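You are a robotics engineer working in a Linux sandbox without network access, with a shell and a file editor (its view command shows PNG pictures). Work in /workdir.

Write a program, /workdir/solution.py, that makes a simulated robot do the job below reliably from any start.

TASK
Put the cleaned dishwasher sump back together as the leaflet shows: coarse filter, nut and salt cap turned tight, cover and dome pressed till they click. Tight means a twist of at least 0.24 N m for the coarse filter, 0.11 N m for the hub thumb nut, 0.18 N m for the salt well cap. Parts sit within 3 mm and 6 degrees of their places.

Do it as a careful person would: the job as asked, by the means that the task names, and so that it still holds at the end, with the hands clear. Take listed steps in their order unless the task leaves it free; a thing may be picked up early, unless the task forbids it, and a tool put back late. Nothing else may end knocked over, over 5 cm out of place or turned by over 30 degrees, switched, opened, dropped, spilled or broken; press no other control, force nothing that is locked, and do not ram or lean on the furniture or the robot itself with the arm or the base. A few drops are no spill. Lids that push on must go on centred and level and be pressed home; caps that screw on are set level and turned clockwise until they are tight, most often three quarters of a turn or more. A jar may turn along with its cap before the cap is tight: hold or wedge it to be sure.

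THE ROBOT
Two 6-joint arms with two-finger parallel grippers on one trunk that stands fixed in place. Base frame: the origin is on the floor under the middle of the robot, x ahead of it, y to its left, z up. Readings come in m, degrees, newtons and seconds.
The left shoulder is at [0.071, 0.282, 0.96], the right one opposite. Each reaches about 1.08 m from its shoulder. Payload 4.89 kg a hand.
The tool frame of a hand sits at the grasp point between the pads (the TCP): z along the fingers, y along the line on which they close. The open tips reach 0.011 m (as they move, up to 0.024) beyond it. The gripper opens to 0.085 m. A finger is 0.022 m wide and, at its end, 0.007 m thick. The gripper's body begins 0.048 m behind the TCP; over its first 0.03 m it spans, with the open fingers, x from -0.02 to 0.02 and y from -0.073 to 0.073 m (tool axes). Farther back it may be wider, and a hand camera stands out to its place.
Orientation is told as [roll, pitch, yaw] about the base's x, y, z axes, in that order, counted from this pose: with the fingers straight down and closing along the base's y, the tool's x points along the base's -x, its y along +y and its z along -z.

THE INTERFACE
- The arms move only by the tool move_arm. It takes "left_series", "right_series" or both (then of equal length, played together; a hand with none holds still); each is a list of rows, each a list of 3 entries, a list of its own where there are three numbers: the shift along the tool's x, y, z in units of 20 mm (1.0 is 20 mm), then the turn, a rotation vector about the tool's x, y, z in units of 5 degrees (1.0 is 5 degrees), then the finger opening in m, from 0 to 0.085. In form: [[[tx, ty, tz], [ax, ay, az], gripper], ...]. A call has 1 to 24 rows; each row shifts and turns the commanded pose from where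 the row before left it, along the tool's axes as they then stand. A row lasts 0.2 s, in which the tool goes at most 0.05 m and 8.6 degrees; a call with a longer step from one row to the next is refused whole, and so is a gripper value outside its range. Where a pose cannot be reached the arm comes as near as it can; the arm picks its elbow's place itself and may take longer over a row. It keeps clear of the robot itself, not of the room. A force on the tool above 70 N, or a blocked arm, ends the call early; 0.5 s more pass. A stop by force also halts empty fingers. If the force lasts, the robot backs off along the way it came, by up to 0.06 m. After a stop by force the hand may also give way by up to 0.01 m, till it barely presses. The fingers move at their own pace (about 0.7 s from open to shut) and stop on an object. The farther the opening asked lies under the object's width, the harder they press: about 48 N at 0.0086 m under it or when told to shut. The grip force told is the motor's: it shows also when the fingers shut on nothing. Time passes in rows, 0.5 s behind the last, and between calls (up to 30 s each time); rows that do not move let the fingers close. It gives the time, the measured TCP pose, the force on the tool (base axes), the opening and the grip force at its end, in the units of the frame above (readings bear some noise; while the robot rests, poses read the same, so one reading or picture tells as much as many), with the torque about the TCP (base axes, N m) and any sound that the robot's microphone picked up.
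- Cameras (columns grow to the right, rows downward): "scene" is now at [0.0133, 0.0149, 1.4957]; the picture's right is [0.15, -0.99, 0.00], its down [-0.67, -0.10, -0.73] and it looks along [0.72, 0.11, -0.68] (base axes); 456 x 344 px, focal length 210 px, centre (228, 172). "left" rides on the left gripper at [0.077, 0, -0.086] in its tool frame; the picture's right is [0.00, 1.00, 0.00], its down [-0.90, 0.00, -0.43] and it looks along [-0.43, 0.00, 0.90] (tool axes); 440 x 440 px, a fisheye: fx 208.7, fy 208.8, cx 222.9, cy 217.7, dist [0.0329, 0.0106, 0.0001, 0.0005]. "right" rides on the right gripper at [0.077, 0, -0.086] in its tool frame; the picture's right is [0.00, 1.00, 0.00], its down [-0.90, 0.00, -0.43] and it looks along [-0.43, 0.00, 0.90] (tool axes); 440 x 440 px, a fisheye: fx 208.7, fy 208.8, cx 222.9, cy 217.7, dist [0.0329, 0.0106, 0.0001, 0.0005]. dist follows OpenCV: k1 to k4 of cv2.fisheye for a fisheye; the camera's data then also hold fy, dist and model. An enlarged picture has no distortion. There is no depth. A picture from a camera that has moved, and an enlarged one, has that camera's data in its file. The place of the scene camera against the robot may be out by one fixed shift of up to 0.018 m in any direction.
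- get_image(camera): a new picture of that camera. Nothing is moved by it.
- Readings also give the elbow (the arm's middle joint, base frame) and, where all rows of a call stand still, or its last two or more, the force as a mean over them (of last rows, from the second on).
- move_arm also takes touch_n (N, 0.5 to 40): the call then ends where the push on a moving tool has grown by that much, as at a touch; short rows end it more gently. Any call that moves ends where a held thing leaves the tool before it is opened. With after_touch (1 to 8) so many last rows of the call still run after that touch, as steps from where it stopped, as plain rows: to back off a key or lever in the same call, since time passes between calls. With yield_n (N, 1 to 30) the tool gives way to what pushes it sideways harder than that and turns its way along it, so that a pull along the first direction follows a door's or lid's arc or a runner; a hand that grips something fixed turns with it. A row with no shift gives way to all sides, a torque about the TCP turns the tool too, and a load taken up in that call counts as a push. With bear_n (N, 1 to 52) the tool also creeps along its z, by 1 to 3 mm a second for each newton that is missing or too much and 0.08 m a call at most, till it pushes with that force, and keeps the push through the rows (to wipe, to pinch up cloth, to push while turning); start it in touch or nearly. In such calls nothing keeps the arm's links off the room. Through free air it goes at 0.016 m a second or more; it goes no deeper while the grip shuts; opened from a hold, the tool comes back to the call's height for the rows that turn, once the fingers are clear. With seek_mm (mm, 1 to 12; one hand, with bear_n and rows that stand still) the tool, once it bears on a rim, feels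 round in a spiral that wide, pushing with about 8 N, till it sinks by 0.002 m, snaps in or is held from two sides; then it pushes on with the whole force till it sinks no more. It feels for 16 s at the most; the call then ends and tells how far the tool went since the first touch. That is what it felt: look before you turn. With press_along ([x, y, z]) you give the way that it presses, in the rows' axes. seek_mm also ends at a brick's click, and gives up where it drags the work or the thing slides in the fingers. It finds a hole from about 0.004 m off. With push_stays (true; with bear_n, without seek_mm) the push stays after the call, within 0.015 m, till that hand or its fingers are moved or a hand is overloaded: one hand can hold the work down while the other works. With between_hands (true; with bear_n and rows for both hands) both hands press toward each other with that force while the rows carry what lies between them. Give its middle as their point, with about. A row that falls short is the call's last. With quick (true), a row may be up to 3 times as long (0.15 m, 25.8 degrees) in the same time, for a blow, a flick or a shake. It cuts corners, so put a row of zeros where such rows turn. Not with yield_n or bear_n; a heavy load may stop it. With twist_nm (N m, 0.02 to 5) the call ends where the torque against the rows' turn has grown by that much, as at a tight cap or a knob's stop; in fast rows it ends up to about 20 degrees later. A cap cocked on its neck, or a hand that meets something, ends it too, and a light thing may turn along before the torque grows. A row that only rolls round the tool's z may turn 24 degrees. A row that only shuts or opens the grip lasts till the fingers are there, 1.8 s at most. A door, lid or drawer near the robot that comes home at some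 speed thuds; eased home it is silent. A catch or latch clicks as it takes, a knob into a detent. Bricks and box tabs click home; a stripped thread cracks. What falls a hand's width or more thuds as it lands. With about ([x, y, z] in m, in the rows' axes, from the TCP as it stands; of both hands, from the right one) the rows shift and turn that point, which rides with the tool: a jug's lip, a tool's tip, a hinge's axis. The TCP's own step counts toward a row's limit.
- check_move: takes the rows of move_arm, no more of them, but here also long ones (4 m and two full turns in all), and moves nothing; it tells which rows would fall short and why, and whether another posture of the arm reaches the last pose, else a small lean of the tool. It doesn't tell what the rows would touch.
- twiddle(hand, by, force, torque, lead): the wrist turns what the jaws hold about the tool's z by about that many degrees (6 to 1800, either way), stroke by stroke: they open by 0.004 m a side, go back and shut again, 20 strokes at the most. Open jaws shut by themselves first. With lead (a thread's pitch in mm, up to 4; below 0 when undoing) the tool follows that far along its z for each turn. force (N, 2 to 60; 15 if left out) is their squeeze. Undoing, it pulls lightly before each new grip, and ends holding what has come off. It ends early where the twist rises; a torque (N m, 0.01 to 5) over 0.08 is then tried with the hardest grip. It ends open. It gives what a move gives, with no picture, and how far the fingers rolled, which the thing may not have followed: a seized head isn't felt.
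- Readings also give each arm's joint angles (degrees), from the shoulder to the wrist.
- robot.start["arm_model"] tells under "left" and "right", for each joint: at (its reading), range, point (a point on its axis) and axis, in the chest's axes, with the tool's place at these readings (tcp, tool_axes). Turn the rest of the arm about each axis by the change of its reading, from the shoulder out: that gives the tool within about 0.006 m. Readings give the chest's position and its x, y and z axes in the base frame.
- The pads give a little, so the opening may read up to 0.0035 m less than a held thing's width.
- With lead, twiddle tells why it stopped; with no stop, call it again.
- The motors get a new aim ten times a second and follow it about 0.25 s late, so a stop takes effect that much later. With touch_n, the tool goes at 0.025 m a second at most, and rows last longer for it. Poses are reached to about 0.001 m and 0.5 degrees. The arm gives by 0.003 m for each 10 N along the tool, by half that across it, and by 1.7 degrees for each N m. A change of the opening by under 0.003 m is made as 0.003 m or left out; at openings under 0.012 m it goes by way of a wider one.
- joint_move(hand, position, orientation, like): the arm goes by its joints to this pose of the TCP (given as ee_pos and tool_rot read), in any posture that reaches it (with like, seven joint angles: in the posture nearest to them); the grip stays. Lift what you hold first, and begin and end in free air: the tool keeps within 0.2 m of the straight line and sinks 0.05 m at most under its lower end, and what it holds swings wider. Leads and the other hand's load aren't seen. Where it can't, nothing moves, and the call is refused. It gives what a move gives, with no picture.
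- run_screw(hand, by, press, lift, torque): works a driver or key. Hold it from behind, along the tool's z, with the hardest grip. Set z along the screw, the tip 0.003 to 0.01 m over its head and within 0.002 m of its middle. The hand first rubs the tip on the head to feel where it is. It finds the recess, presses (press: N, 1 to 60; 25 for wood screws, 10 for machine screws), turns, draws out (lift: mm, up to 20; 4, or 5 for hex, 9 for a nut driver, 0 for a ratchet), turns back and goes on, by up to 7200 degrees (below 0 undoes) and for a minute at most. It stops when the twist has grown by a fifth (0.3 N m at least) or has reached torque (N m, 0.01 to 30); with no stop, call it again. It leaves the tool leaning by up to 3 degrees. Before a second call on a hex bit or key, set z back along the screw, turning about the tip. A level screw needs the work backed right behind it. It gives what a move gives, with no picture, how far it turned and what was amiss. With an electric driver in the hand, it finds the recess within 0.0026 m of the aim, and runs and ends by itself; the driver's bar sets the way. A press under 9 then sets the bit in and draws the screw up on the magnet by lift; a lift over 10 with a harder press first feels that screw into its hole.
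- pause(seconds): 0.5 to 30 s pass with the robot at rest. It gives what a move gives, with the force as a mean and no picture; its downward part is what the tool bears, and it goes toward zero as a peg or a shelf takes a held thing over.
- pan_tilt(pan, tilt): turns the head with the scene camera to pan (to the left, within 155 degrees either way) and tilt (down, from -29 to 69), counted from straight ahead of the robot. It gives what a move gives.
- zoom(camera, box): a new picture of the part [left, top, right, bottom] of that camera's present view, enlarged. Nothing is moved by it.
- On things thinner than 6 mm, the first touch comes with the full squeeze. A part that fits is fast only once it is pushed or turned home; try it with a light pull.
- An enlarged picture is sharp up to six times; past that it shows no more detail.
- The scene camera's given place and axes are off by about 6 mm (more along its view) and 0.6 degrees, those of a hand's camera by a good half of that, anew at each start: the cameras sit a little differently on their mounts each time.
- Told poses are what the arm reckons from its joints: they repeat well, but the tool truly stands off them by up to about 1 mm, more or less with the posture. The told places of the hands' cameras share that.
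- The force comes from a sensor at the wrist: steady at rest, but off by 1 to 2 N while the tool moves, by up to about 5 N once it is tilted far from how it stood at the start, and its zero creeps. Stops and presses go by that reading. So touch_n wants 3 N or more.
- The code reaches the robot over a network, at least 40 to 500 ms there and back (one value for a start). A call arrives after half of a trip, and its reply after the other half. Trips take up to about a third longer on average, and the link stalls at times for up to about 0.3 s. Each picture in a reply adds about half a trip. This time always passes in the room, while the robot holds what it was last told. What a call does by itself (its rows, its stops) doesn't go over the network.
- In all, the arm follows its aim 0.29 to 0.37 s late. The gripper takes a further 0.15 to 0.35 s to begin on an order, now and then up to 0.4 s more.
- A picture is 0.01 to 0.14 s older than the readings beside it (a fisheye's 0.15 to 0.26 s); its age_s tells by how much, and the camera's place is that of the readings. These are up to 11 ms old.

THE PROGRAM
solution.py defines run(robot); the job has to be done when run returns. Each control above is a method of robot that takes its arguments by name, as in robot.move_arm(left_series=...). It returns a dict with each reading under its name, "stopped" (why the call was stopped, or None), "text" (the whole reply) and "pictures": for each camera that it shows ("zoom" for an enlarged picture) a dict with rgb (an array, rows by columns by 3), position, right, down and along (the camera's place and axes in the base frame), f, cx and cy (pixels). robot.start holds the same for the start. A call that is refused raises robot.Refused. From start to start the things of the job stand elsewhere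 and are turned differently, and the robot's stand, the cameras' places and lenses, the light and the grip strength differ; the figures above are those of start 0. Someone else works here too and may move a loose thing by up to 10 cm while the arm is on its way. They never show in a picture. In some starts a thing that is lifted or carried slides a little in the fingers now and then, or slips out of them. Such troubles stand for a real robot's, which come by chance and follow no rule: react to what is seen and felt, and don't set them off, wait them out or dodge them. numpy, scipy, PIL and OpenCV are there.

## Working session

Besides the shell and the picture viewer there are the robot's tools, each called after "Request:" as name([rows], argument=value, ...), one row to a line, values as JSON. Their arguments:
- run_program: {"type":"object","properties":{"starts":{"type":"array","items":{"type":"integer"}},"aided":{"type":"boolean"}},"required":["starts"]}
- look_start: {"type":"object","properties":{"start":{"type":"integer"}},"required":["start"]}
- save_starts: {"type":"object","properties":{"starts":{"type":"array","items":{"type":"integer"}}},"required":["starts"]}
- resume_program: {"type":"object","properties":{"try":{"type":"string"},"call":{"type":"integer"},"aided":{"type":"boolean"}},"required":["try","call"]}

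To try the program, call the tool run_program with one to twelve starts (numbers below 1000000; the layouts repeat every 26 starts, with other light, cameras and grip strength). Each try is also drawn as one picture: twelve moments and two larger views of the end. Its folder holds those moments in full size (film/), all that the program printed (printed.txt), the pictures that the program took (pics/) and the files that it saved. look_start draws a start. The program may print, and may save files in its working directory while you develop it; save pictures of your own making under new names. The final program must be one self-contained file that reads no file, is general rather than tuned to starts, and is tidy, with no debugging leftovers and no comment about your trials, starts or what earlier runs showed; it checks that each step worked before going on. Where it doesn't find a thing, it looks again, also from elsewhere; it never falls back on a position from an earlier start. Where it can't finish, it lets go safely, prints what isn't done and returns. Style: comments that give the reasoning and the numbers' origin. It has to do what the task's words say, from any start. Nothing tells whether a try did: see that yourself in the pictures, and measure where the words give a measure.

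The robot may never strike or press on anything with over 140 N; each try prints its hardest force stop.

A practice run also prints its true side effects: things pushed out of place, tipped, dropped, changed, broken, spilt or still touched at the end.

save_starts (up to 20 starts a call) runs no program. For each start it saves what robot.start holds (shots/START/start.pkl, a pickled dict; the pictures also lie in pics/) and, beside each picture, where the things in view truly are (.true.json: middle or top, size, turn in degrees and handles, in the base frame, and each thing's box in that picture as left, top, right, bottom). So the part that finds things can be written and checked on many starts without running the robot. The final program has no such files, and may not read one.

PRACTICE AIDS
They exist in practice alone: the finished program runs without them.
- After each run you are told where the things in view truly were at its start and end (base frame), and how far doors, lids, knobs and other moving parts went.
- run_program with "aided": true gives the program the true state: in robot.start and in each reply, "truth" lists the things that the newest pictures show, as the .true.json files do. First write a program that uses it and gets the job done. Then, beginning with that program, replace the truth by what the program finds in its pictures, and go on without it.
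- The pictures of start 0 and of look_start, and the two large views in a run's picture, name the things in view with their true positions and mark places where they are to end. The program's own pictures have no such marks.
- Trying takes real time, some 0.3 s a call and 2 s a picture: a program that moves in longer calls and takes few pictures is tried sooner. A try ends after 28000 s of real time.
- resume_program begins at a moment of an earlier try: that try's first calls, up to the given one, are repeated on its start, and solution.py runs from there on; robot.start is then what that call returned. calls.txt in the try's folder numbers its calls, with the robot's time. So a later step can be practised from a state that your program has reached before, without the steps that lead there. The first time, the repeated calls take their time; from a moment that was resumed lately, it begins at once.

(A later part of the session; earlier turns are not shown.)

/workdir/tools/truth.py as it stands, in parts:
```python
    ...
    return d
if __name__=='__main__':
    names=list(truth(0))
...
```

```bash
cd /workdir; cat > /tmp/v.py <<'EOF'
import pickle,cv2,numpy as np,sys
D=pickle.load(open(sys.argv[1],'rb')); idx=eval(sys.argv[2]); cols=int(sys.argv[3]); sc=float(sys.argv[4])
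T=[]
for i in idx:
    im=D[i]['rgb'][:,:,::-1].astype(float); im=np.clip((im/np.percentile(im,99.5))**0.8*255,0,255).astype(np.uint8).copy()
    im=cv2.resize(im,None,fx=sc,fy=sc,interpolation=cv2.INTER_CUBIC); cv2.putText(im,f"{i} {D[i].get('tag','')}",(5,18),0,0.6,(0,255,255),2); T.append(im)
while len(T)%cols: T.append(T[0]*0)
cv2.imwrite('/workdir/view/a.png',np.vstack([np.hstack(T[i:i+cols]) for i in range(0,len(T),cols)]))
EOF
cp /tmp/v.py tools/v.py; python3 tools/v.py runs/005_start3/pan.pkl "list(range(0,7))+[14]+list(range(7,14))+[21]" 4 1.05
```

```text
(no output)
```

View /workdir/view/a.png

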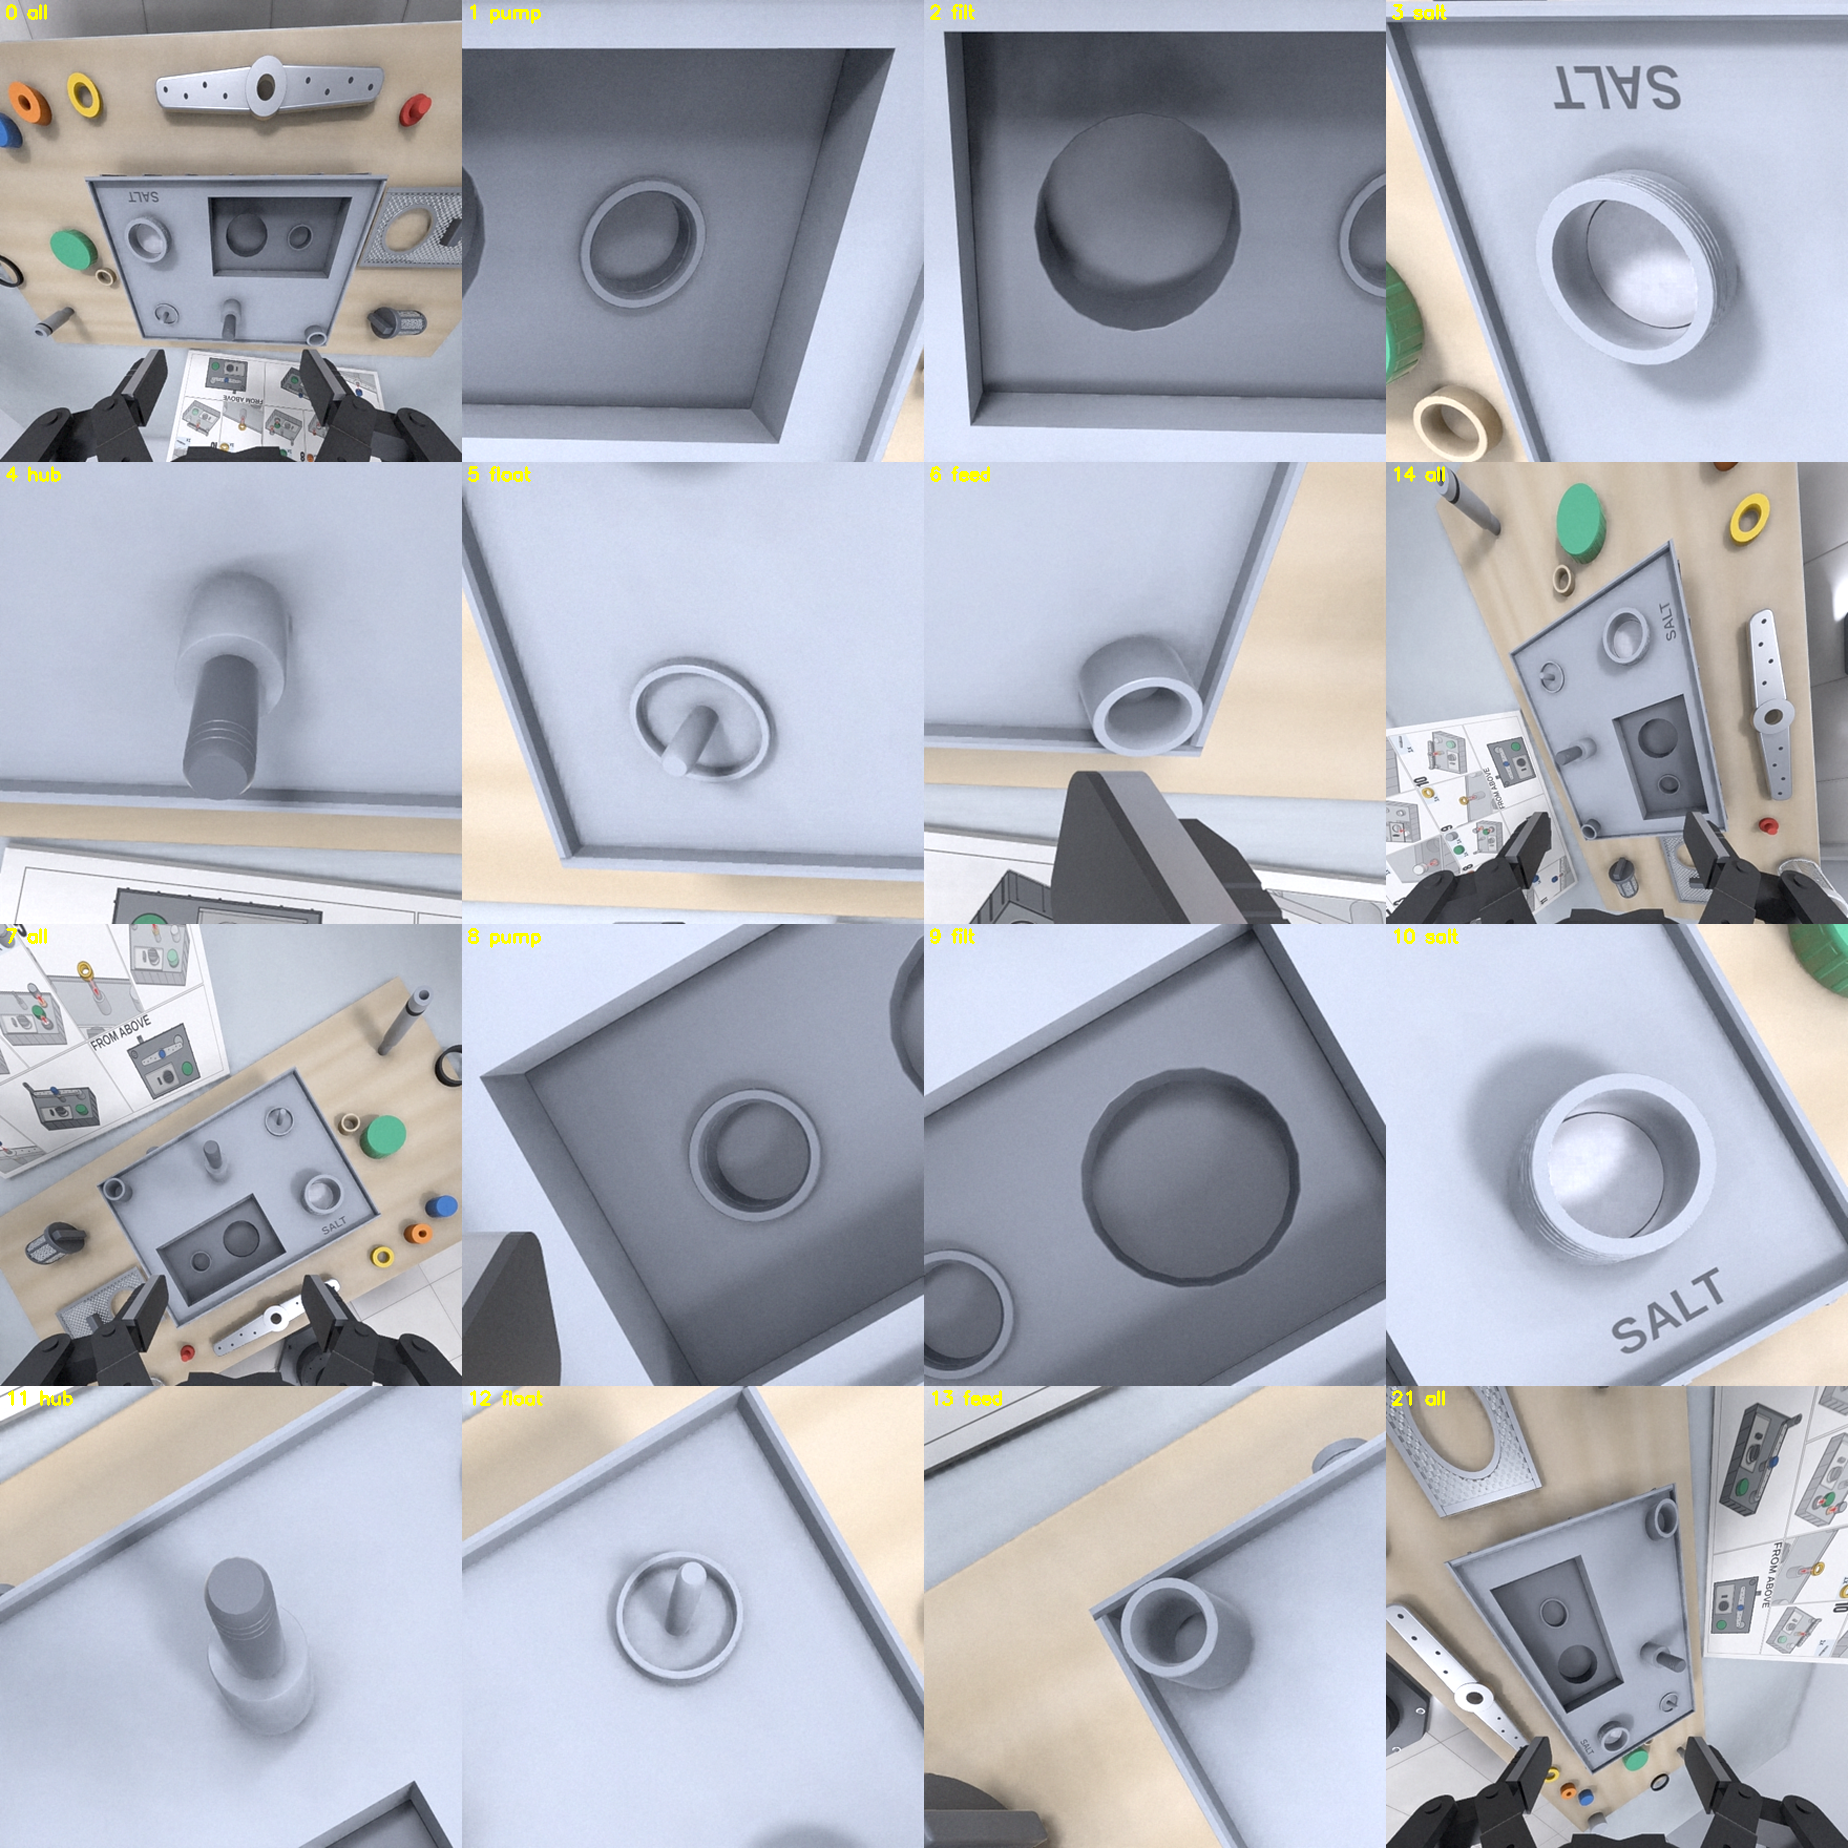

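```bash
cd /workdir; ls . dev tools runs; cat > /tmp/t2.py <<'EOF'
import pickle,numpy as np
np.set_printoptions(precision=4,suppress=True)
D=pickle.load(open('runs/005_start3/pan.pkl','rb'))
print({k:v for k,v in D[1].items() if k!='rgb'})
def ray(i,X,Y):
    c=D[i]; u=(X%462)/1.05; v=(Y%462)/1.05
    d=c['along']+c['right']*(u-c['cx'])/c['f']+c['down']*(v-c['cy'])/c.get('fy',c['f'])
    return c['position'],d/np.linalg.norm(d)
def tri(n,*a):
    rs=[ray(*x) for x in a]
    A=sum(np.eye(3)-np.outer(d,d) for o,d in rs); b=sum((np.eye(3)-np.outer(d,d))@o for o,d in rs)
    X=np.linalg.solve(A,b); print(n,X,[round(float(np.linalg.norm(np.cross(X-o,d))),4) for o,d in rs])
tri('pump',(1,643,242),(8,755,1155))
tri('filt',(2,1138,221),(9,1191,1177))
tri('salt',(3,1626,270),(10,1624,1166))
tri('hubtop',(4,217,774),(11,236,1586))
tri('hubsh',(4,229,676),(11,257,1660))
tri('floatring',(5,700,722),(12,679,1614))
tri('floatpost',(5,674,767),(12,693,1574))
tri('feed',(6,1147,716),(13,1169,1627))
tri('wellcorner far left',(1,779,443),(8,480,1077))
tri('wellcorner far left bottom',(1,751,408),(8,525,1075))
tri('wellcorner far right',(2,971,425),(11,414,1781))
tri('rim far right',(5,560,866),(12,742,1388))
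tri('rim far left',(6,1201,756),(13,1090,1612))
tri('rim near left',(0,387,176),(21,1446,1562))
tri('rim near right',(0,85,176),(7,378,1213),(14,1672,540))
tri('well near right',(0,209,197),(7,286,1252),(14,1684,695))
tri('well near left',(0,351,197),(7,189,1307),(21,1490,1589))
EOF
python3 /tmp/t2.py
```

```text
.:
dev
pics
runs
shots
solution.py
start0
tools
view

dev:
base.py
e1.py
e2.py
e3.py
kin.py

runs:
002_start1
003_start0
004_start3
005_start3
006_start3
007_start3
008_start2
008_start6
008_start9

tools:
mont.py
truth.py
v.py
{'position': array([0.7293, 0.0455, 1.0484]), 'right': array([ 0.0046,  0.9982, -0.0583]), 'down': array([0.8201, 0.0296, 0.5714]), 'along': array([ 0.5722, -0.0505, -0.8186]), 'f': 900.8, 'cx': -136.2, 'cy': 605.1, 'age_s': 0.166, 'p': array([0.8198, 0.0407, 0.9758]), 'R': array([[-0.9866,  0.0045,  0.1633],
       [-0.0052,  0.9983, -0.0585],
       [-0.1633, -0.0585, -0.9848]]), 'side': 'left', 'P': array([0.795, 0.125, 0.77 ]), 'tag': 'pump'}
pump [0.7871 0.1141 0.7814] [0.0007, 0.0007]
filt [0.7871 0.0463 0.7733] [0.0008, 0.0008]
salt [ 0.7836 -0.069   0.8191] [0.0006, 0.0006]
hubtop [0.8799 0.028  0.8702] [0.0005, 0.0005]
hubsh [0.8754 0.0292 0.8386] [0.0001, 0.0001]
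floatring [ 0.8954 -0.073   0.8054] [0.0007, 0.0007]
floatpost [ 0.8921 -0.0701  0.8301] [0.0005, 0.0005]
feed [0.9218 0.1551 0.8199] [0.0005, 0.0005]
wellcorner far left [0.8317 0.1526 0.8065] [0.0006, 0.0006]
wellcorner far left bottom [0.831  0.1521 0.7837] [0.0007, 0.0007]
wellcorner far right [0.8316 0.0038 0.8061] [0.0005, 0.0005]
rim far right [ 0.9341 -0.1132  0.8207] [0.001, 0.001]
rim far left [0.9411 0.1763 0.8137] [0.0006, 0.0006]
rim near left [0.7264 0.1773 0.811 ] [0.0008, 0.0008]
rim near right [ 0.724  -0.1337  0.7886] [0.0011, 0.0006, 0.0011]
well near right [0.7424 0.0052 0.807 ] [0.0007, 0.0013, 0.0007]
well near left [0.743  0.1523 0.8051] [0.0004, 0.0011, 0.0011]
```

```bash
cd /workdir; cat > tools/meas.py <<'EOF'
"""offline parametric edge fit: measures shapes + camera mounts"""
import numpy as np, cv2, pickle, math
from scipy.spatial.transform import Rotation as Rot
np.set_printoptions(precision=4,suppress=True,linewidth=170)
def circle(x,y,r,z,n=40):
    a=np.arange(n)*2*np.pi/n
    return np.stack([x+r*np.cos(a),y+r*np.sin(a),np.full(n,z)],1), np.stack([-np.sin(a),np.cos(a),0*a],1)
def line(a,b,n=12):
    a=np.array(a,float);b=np.array(b,float); t=(np.arange(n)+.5)/n
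    return a+t[:,None]*(b-a), np.tile((b-a)/np.linalg.norm(b-a),(n,1))
def rect(x0,x1,y0,y1,z,n=30):
    c=[(x0,y0,z),(x1,y0,z),(x1,y1,z),(x0,y1,z)]
    return [line(c[i],c[(i+1)%4],n) for i in range(4)]
def sil(x,y,r,z0,z1,eye,n=8,r1=None):
    d=eye[:2]-[x,y]; D=np.linalg.norm(d); a=math.atan2(d[1],d[0]); b=math.acos(min(1,r/D))
    r1=r if r1 is None else r1
    return [line((x+r*math.cos(a+s*b),y+r*math.sin(a+s*b),z0),(x+r1*math.cos(a+s*b),y+r1*math.sin(a+s*b),z1),n) for s in(1,-1)]
def inside(solids,P,e=0.0003):
    out=np.zeros(P.shape[:-1],bool); x,y,z=P[...,0],P[...,1],P[...,2]
    for s in solids:
        k=e if s[0] in 'TB' else -e
        if s[0] in 'Tt':
            _,cx,cy,ri,ro,z0,z1=s; r=np.hypot(x-cx,y-cy)
            m=(r<ro-k)&((r>ri+k)|(ri<=0))&(z>z0+k)&(z<z1-k)
        else:
            _,x0,x1,y0,y1,z0,z1=s
            m=(x>x0+k)&(x<x1-k)&(y>y0+k)&(y<y1-k)&(z>z0+k)&(z<z1-k)
        out=(out|m) if s[0] in 'TB' else (out&~m)
    return out
def camera(v,cal):
    Rc=np.stack([v['right'],v['down'],v['along']],1)
    return v['position']+Rc@cal[:3], Rc@Rot.from_rotvec(cal[3:6]).as_matrix(), 1+cal[6]
def proj(v,cam,P):
    d=(P-cam[0])@cam[1]
    return np.stack([v['cx']+v['f']*cam[2]*d[:,0]/d[:,2]-0.5, v['cy']+v.get('fy',v['f'])*cam[2]*d[:,1]/d[:,2]-0.5],1)
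def prep(v):
    if 'im' not in v: v['im']=cv2.GaussianBlur(np.log(v['rgb'].astype(np.float32)+15),(0,0),0.8)
    return v['im']
def profiles(v,uv,n,w):
    im=prep(v); k=np.arange(-w-1,w+1.01,0.5); t=np.stack([-n[:,1],n[:,0]],1); acc=0
    for o in(-2,0,2):
        G=(uv[:,None]+k[None,:,None]*n[:,None]+o*t[:,None]).astype(np.float32)
        acc=acc+cv2.remap(im,G[...,0],G[...,1],cv2.INTER_LINEAR,borderMode=cv2.BORDER_REPLICATE)/3
    g=np.linalg.norm(acc[:,2:]-acc[:,:-2],axis=2)/1.73; k=k[1:-1]
    pk=(g[:,1:-1]>=g[:,2:])&(g[:,1:-1]>g[:,:-2])
    sub=0.25*(g[:,2:]-g[:,:-2])/np.maximum(2*g[:,1:-1]-g[:,2:]-g[:,:-2],1e-9)
    return k[1:-1]+np.where(pk,sub,0), np.where(pk,g[:,1:-1],0)
class Fit:
    def __init__(s,views,model,par,pose):
        """model(par,eye)->(edges,solids); pose(par,view)->(R,t)"""
        s.V,s.model,s.par,s.pose=views,model,dict(par),pose
        for side in('left','right'):
            for i in range(7): s.par.setdefault(f'{side}{i}',0.0)
    def pts(s,par,v):
        cam=camera(v,np.array([par[f"{v['side']}{i}"] for i in range(7)])); R,t=s.pose(par,v)
        eye=(cam[0]-t)@R
        E,sol=s.model(par,eye)
        P=np.vstack([e[0] for e in E]);T=np.vstack([e[1] for e in E])
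        return P,T,sol,eye,cam,R,t
    def vis(s,v):
        P,T,sol,eye,cam,R,t=s.pts(s.par,v)
        uv=proj(v,cam,P@R.T+t); tt=proj(v,cam,(P+1e-4*T)@R.T+t)-uv; tt/=np.linalg.norm(tt,axis=1)[:,None]+1e-12
        ok=np.all((uv>4)&(uv<435),1); d=eye-P; d/=np.linalg.norm(d,axis=1)[:,None]
        i=np.where(ok)[0]
        steps=np.r_[0.0005:0.01:0.0005,0.01:0.09:0.0015]
        ok[i]=~inside(sol,P[i,None]+d[i,None]*steps[None,:,None]).any(1)
        return ok,uv,np.stack([-tt[:,1],tt[:,0]],1)
    def run(s,free,sigmas,prior=0.005,c=0.01):
        for sg in sigmas:
            H=np.zeros((len(free),)*2);b=np.zeros(len(free)); res=[]; s.per=[]
            for v in s.V:
                ok,uv,n=s.vis(v)
                if ok.sum()<3: s.per.append(0); continue
                uv,n=uv[ok],n[ok]
                sp=max(0.7,sg*1e-3*v['f']/np.linalg.norm(v['position']-v['P']))
                k,g=profiles(v,uv,n,math.ceil(3*sp))
                w=np.minimum(np.maximum(g-0.004,0),0.05)*np.exp(-k*k/2/sp/sp); W=w.sum(1)
                r=(w*k).sum(1)/(W+1e-9); W=W/(W+c)/sp**2
                J=np.zeros((len(uv),len(free)))
                for j,f in enumerate(free):
                    if f[:-1] in('left','right') and f[:-1]!=v['side']: continue
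                    q=dict(s.par); q[f]+=1e-5
                    P,T,sol,eye,cam,R,t=s.pts(q,v)
                    J[:,j]=((proj(v,cam,P[ok]@R.T+t)-uv)*n).sum(1)/1e-5
                H+=J.T@(J*W[:,None]); b+=J.T@(W*r); res.append((W*sp**2,r))
            d=np.linalg.solve(H+np.eye(len(free))/prior**2,b)*1.5
            for j,f in enumerate(free): s.par[f]+=d[j]
            W=np.concatenate([a for a,_ in res]); r=np.concatenate([a for _,a in res])
            print(f'sg {sg} n {len(W)} meanW {W.mean():.3f} rms {np.sqrt((W*r*r).sum()/W.sum()):.2f} step {np.abs(d).max()*1e3:.3f}')
    def show(s,idx,cols=4,sc=1.05,out='/workdir/view/a.png'):
        T=[]
        for i in idx:
            v=s.V[i]; im=v['rgb'][:,:,::-1].astype(float); im=np.clip((im/np.percentile(im,99.5))**0.8*255,0,255).astype(np.uint8).copy()
            im=cv2.resize(im,None,fx=sc,fy=sc,interpolation=cv2.INTER_CUBIC)
            ok,uv,n=s.vis(v)
            for u in uv[ok]: cv2.circle(im,tuple(np.round(((u+.5)*sc-.5)*16).astype(int)),16,(0,0,255) if v.get('tag') not in('valve','float') else (255,255,0),-1,cv2.LINE_AA,4)
            cv2.putText(im,f"{i} {v.get('tag','')}",(5,18),0,0.6,(0,255,255),2); T.append(im)
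        while len(T)%cols: T.append(T[0]*0)
        cv2.imwrite(out,np.vstack([np.hstack(T[i:i+cols]) for i in range(0,len(T),cols)]))
    def report(s,keys=None): print({k:round(float(s.par[k])*1e3,2) for k in (keys or s.par)})
EOF
cat > tools/panfit.py <<'EOF'
from meas import *
D=[v for v in pickle.load(open('/workdir/runs/005_start3/pan.pkl','rb'))]
par=dict(X=835,Y=30,Z=749,yaw=0,deck=58,rim=66,hx=148,hy=108,th=3,wx0=-122.5,wx1=26,wy0=-92.5,wy1=-3,floor=32,
 px=-84,py=-48,pro=17,pri=14,pz=35,pb=24,fx=-16.3,fy=-48,fr=26,fb=15,sx=99,sy=-50,sro=23.5,sri=19,sz=73,hbx=0,hby=42,hr=15,hz=92,hp=8,hpz=126,hpt=6,
 flx=101,fly=58,flo=19,fli=17,flz=61,flp=3.5,flpz=83,dx=-125,dy=87,dro=15,dri=11.5,dz=73,db=55)
par={k:v*1e-3 for k,v in par.items()}
LEVEL=[0]
def model(p,eye):
    g=type('o',(),p)
    E=rect(g.wx0,g.wx1,g.wy0,g.wy1,g.deck)
    E+=[circle(g.sx,g.sy,g.sro,g.sz),circle(g.sx,g.sy,g.sri,g.sz),circle(g.fx,g.fy,g.fr,g.floor)]
    if LEVEL[0]>0:
        E+=rect(-g.hx,g.hx,-g.hy,g.hy,g.rim,40)+rect(-g.hx+g.th,g.hx-g.th,-g.hy+g.th,g.hy-g.th,g.rim,40)+rect(-g.hx+g.th,g.hx-g.th,-g.hy+g.th,g.hy-g.th,g.deck,40)+rect(g.wx0,g.wx1,g.wy0,g.wy1,g.floor)
        E+=[circle(g.px,g.py,g.pro,g.pz),circle(g.px,g.py,g.pri,g.pz),circle(g.px,g.py,g.pri,g.pb),circle(g.fx,g.fy,g.fr,g.fb)]
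        E+=[circle(g.hbx,g.hby,g.hr,g.hz),circle(g.hbx,g.hby,g.hp,g.hz),circle(g.hbx,g.hby,g.hpt,g.hpz)]+sil(g.hbx,g.hby,g.hp,g.hz,g.hpz-.003,eye)+sil(g.hbx,g.hby,g.hr,g.deck,g.hz,eye)
        E+=[circle(g.flx,g.fly,g.flo,g.flz),circle(g.flx,g.fly,g.fli,g.flz),circle(g.flx,g.fly,g.flp,g.flpz,16)]+sil(g.flx,g.fly,g.flp,g.deck,g.flpz,eye)
        E+=[circle(g.dx,g.dy,g.dro,g.dz),circle(g.dx,g.dy,g.dri,g.dz),circle(g.dx,g.dy,g.dri,g.db)]
    S=[('B',-g.hx,g.hx,-g.hy,g.hy,0,g.rim),('b',-g.hx+g.th,g.hx-g.th,-g.hy+g.th,g.hy-g.th,g.deck,1),('b',g.wx0,g.wx1,g.wy0,g.wy1,g.floor,1),
       ('T',g.px,g.py,0,g.pro,0,g.pz),('t',g.px,g.py,0,g.pri,g.pb,1),('t',g.fx,g.fy,0,g.fr,g.fb,1),('T',g.sx,g.sy,g.sri,g.sro,0,g.sz),
       ('T',g.hbx,g.hby,0,g.hr,0,g.hz),('T',g.hbx,g.hby,0,g.hp,0,g.hpz-.002),('T',g.flx,g.fly,g.fli,g.flo,0,g.flz),('T',g.flx,g.fly,0,g.flp,0,g.flpz),('T',g.dx,g.dy,0,g.dro,0,g.dz),('t',g.dx,g.dy,0,g.dri,g.db,1)]
    return E,S
def pose(p,v): return Rot.from_euler('z',p['yaw']-np.pi/2).as_matrix(), np.array([p['X'],p['Y'],p['Z']])
if __name__=='__main__':
    F=Fit(D,model,par,pose)
    cal=[f'{s}{i}' for s in('left','right') for i in range(6)]
    F.run(cal+['X','Y','Z','yaw'],[3,3,2,2,1.5])
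    F.run(cal+['wx0','wx1','wy0','wy1','deck','sx','sy','sro','sri','sz','fx','fy','fr','floor','yaw'],[1.5,1,1,.7,.7,.5,.5])
    F.report(); pickle.dump(F.par,open('/tmp/pan0.pkl','wb'))
    LEVEL[0]=1; F.show(list(range(0,7))+[14]+list(range(7,14))+[21])
EOF
cd tools; time python3 panfit.py
```

```text
sg 3 n 4914 meanW 0.853 rms 3.60 step 7.883
sg 3 n 4934 meanW 0.865 rms 2.66 step 4.395
sg 2 n 4937 meanW 0.828 rms 1.94 step 8.349
sg 2 n 4933 meanW 0.831 rms 1.76 step 3.966
sg 1.5 n 4931 meanW 0.806 rms 1.51 step 6.517
sg 1.5 n 4922 meanW 0.813 rms 1.49 step 14.435
sg 1 n 4931 meanW 0.794 rms 1.24 step 18.848
sg 1 n 4928 meanW 0.808 rms 1.16 step 6.905
sg 0.7 n 4927 meanW 0.790 rms 1.07 step 2.345
sg 0.7 n 4927 meanW 0.791 rms 1.07 step 0.441
sg 0.5 n 4927 meanW 0.759 rms 0.96 step 0.778
sg 0.5 n 4926 meanW 0.759 rms 0.95 step 0.847
{'X': 834.45, 'Y': 30.53, 'Z': 751.07, 'yaw': 53.0, 'deck': 57.51, 'rim': 66.0, 'hx': 148.0, 'hy': 108.0, 'th': 3.0, 'wx0': -129.95, 'wx1': 28.3, 'wy0': -97.83, 'wy1': -2.72, 'floor': 31.88, 'px': -84.0, 'py': -48.0, 'pro': 17.0, 'pri': 14.0, 'pz': 35.0, 'pb': 24.0, 'fx': -16.76, 'fy': -50.32, 'fr': 28.06, 'fb': 15.0, 'sx': 102.83, 'sy': -53.48, 'sro': 25.07, 'sri': 20.29, 'sz': 79.96, 'hbx': 0.0, 'hby': 42.0, 'hr': 15.0, 'hz': 92.0, 'hp': 8.0, 'hpz': 126.0, 'hpt': 6.0, 'flx': 101.0, 'fly': 58.0, 'flo': 19.0, 'fli': 17.0, 'flz': 61.0, 'flp': 3.5, 'flpz': 83.0, 'dx': -125.0, 'dy': 87.0, 'dro': 15.0, 'dri': 11.5, 'dz': 73.0, 'db': 55.0, 'left0': -4.12, 'left1': 5.11, 'left2': -18.59, 'left3': 2.44, 'left4': 22.86, 'left5': -49.57, 'left6': 0.0, 'right0': -2.55, 'right1': 4.3, 'right2': -15.0, 'right3': -6.19, 'right4': 28.24, 'right5': -49.4, 'right6': 0.0}
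real	0m4.308s
user	0m3.675s
sys	0m0.406s
```

View /workdir/view/a.png

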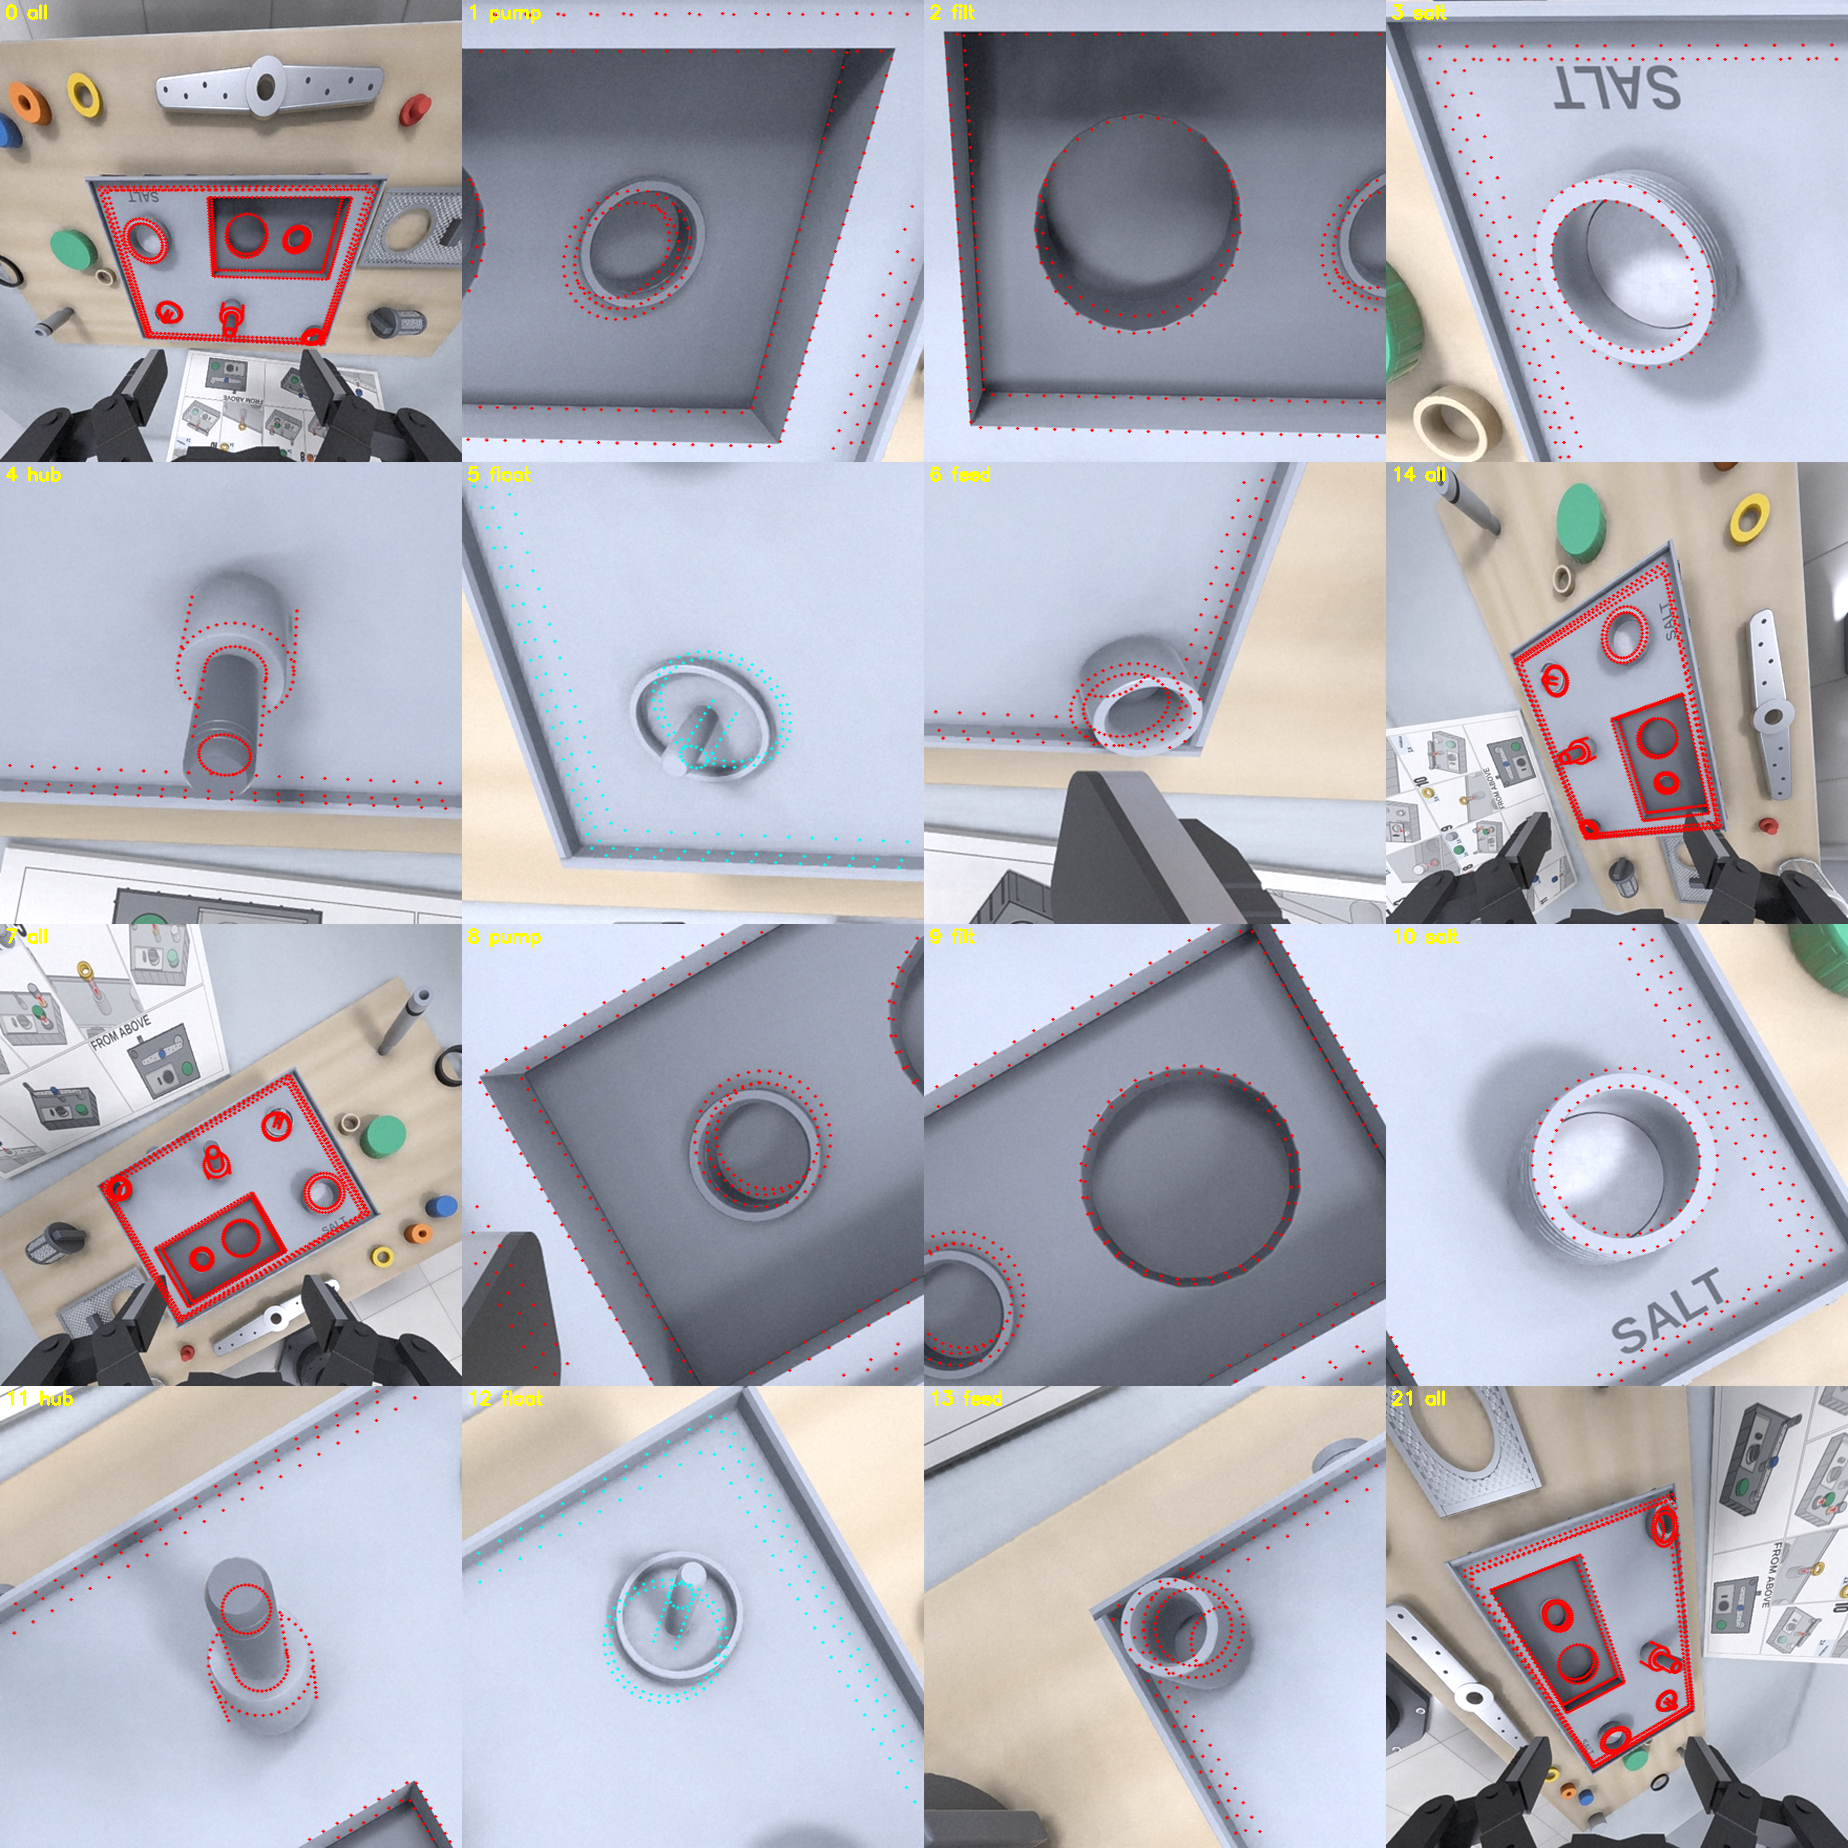

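```bash
cd /workdir/tools; cat > panfit2.py <<'EOF'
from panfit import *
F=Fit(D,model,par,pose)
cal=[f'{s}{i}' for s in('left','right') for i in range(6)]
F.run(cal+['X','Y','Z'],[3,3,2,2,1.5])
F.run(['wx1','wy0','wy1','sx','sy','sro','sri','sz','fx','fy','fr','floor']+[c for c in cal if c[-1]!='2'],[1.5,1,1,.7,.7])
LEVEL[0]=1
geo=[k for k in par if k not in('X','Y','Z','yaw')]
F.run(['px','py','pz','hbx','hby','flx','fly','flz','dx','dy','dz','rim','hx','hy'],[2,1.5,1.5,1,1,1])
F.run(geo,[1,.7,.7,.5,.5])
F.run([k for k in geo if k not in('hx','hy','deck')]+cal+['X','Y','Z'],[.5,.5,.4,.4,.3,.3])
F.report(); pickle.dump(F.par,open('/tmp/pan1.pkl','wb'))
F.show([1,3,4,5,6,8,11,12,13],3,0.9)
EOF
time python3 panfit2.py | tail -8
```

```text
sg 0.5 n 23335 meanW 0.651 rms 0.97 step 0.965
sg 0.5 n 23515 meanW 0.655 rms 0.96 step 0.959
sg 0.5 n 24559 meanW 0.664 rms 0.94 step 1.257
sg 0.4 n 24702 meanW 0.642 rms 0.85 step 0.996
sg 0.4 n 24690 meanW 0.647 rms 0.83 step 1.064
sg 0.3 n 24808 meanW 0.611 rms 0.74 step 0.766
sg 0.3 n 24799 meanW 0.615 rms 0.72 step 0.573
{'X': 834.02, 'Y': 30.11, 'Z': 750.76, 'yaw': 0.0, 'deck': 58.52, 'rim': 62.3, 'hx': 148.57, 'hy': 107.76, 'th': 1.33, 'wx0': -123.19, 'wx1': 26.47, 'wy0': -92.57, 'wy1': -2.88, 'floor': 33.37, 'px': -83.97, 'py': -47.34, 'pro': 16.37, 'pri': 12.89, 'pz': 34.64, 'pb': 33.94, 'fx': -16.27, 'fy': -47.17, 'fr': 26.59, 'fb': 6.48, 'sx': 97.81, 'sy': -49.34, 'sro': 23.92, 'sri': 19.06, 'sz': 76.55, 'hbx': 1.35, 'hby': 44.82, 'hr': 13.75, 'hz': 88.55, 'hp': 7.64, 'hpz': 124.69, 'hpt': 6.56, 'flx': 101.59, 'fly': 60.07, 'flo': 17.62, 'fli': 17.55, 'flz': 59.63, 'flp': 3.8, 'flpz': 82.03, 'dx': -125.0, 'dy': 85.37, 'dro': 14.08, 'dri': 11.03, 'dz': 75.21, 'db': 55.26, 'left0': -0.74, 'left1': 1.9, 'left2': -3.85, 'left3':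 2.42, 'left4': 1.4, 'left5': -3.73, 'left6': 0.0, 'right0': 0.71, 'right1': -0.67, 'right2': -0.08, 'right3': -12.0, 'right4': 6.58, 'right5': -6.32, 'right6': 0.0}
real	0m41.977s
user	0m51.895s
sys	0m0.674s
```

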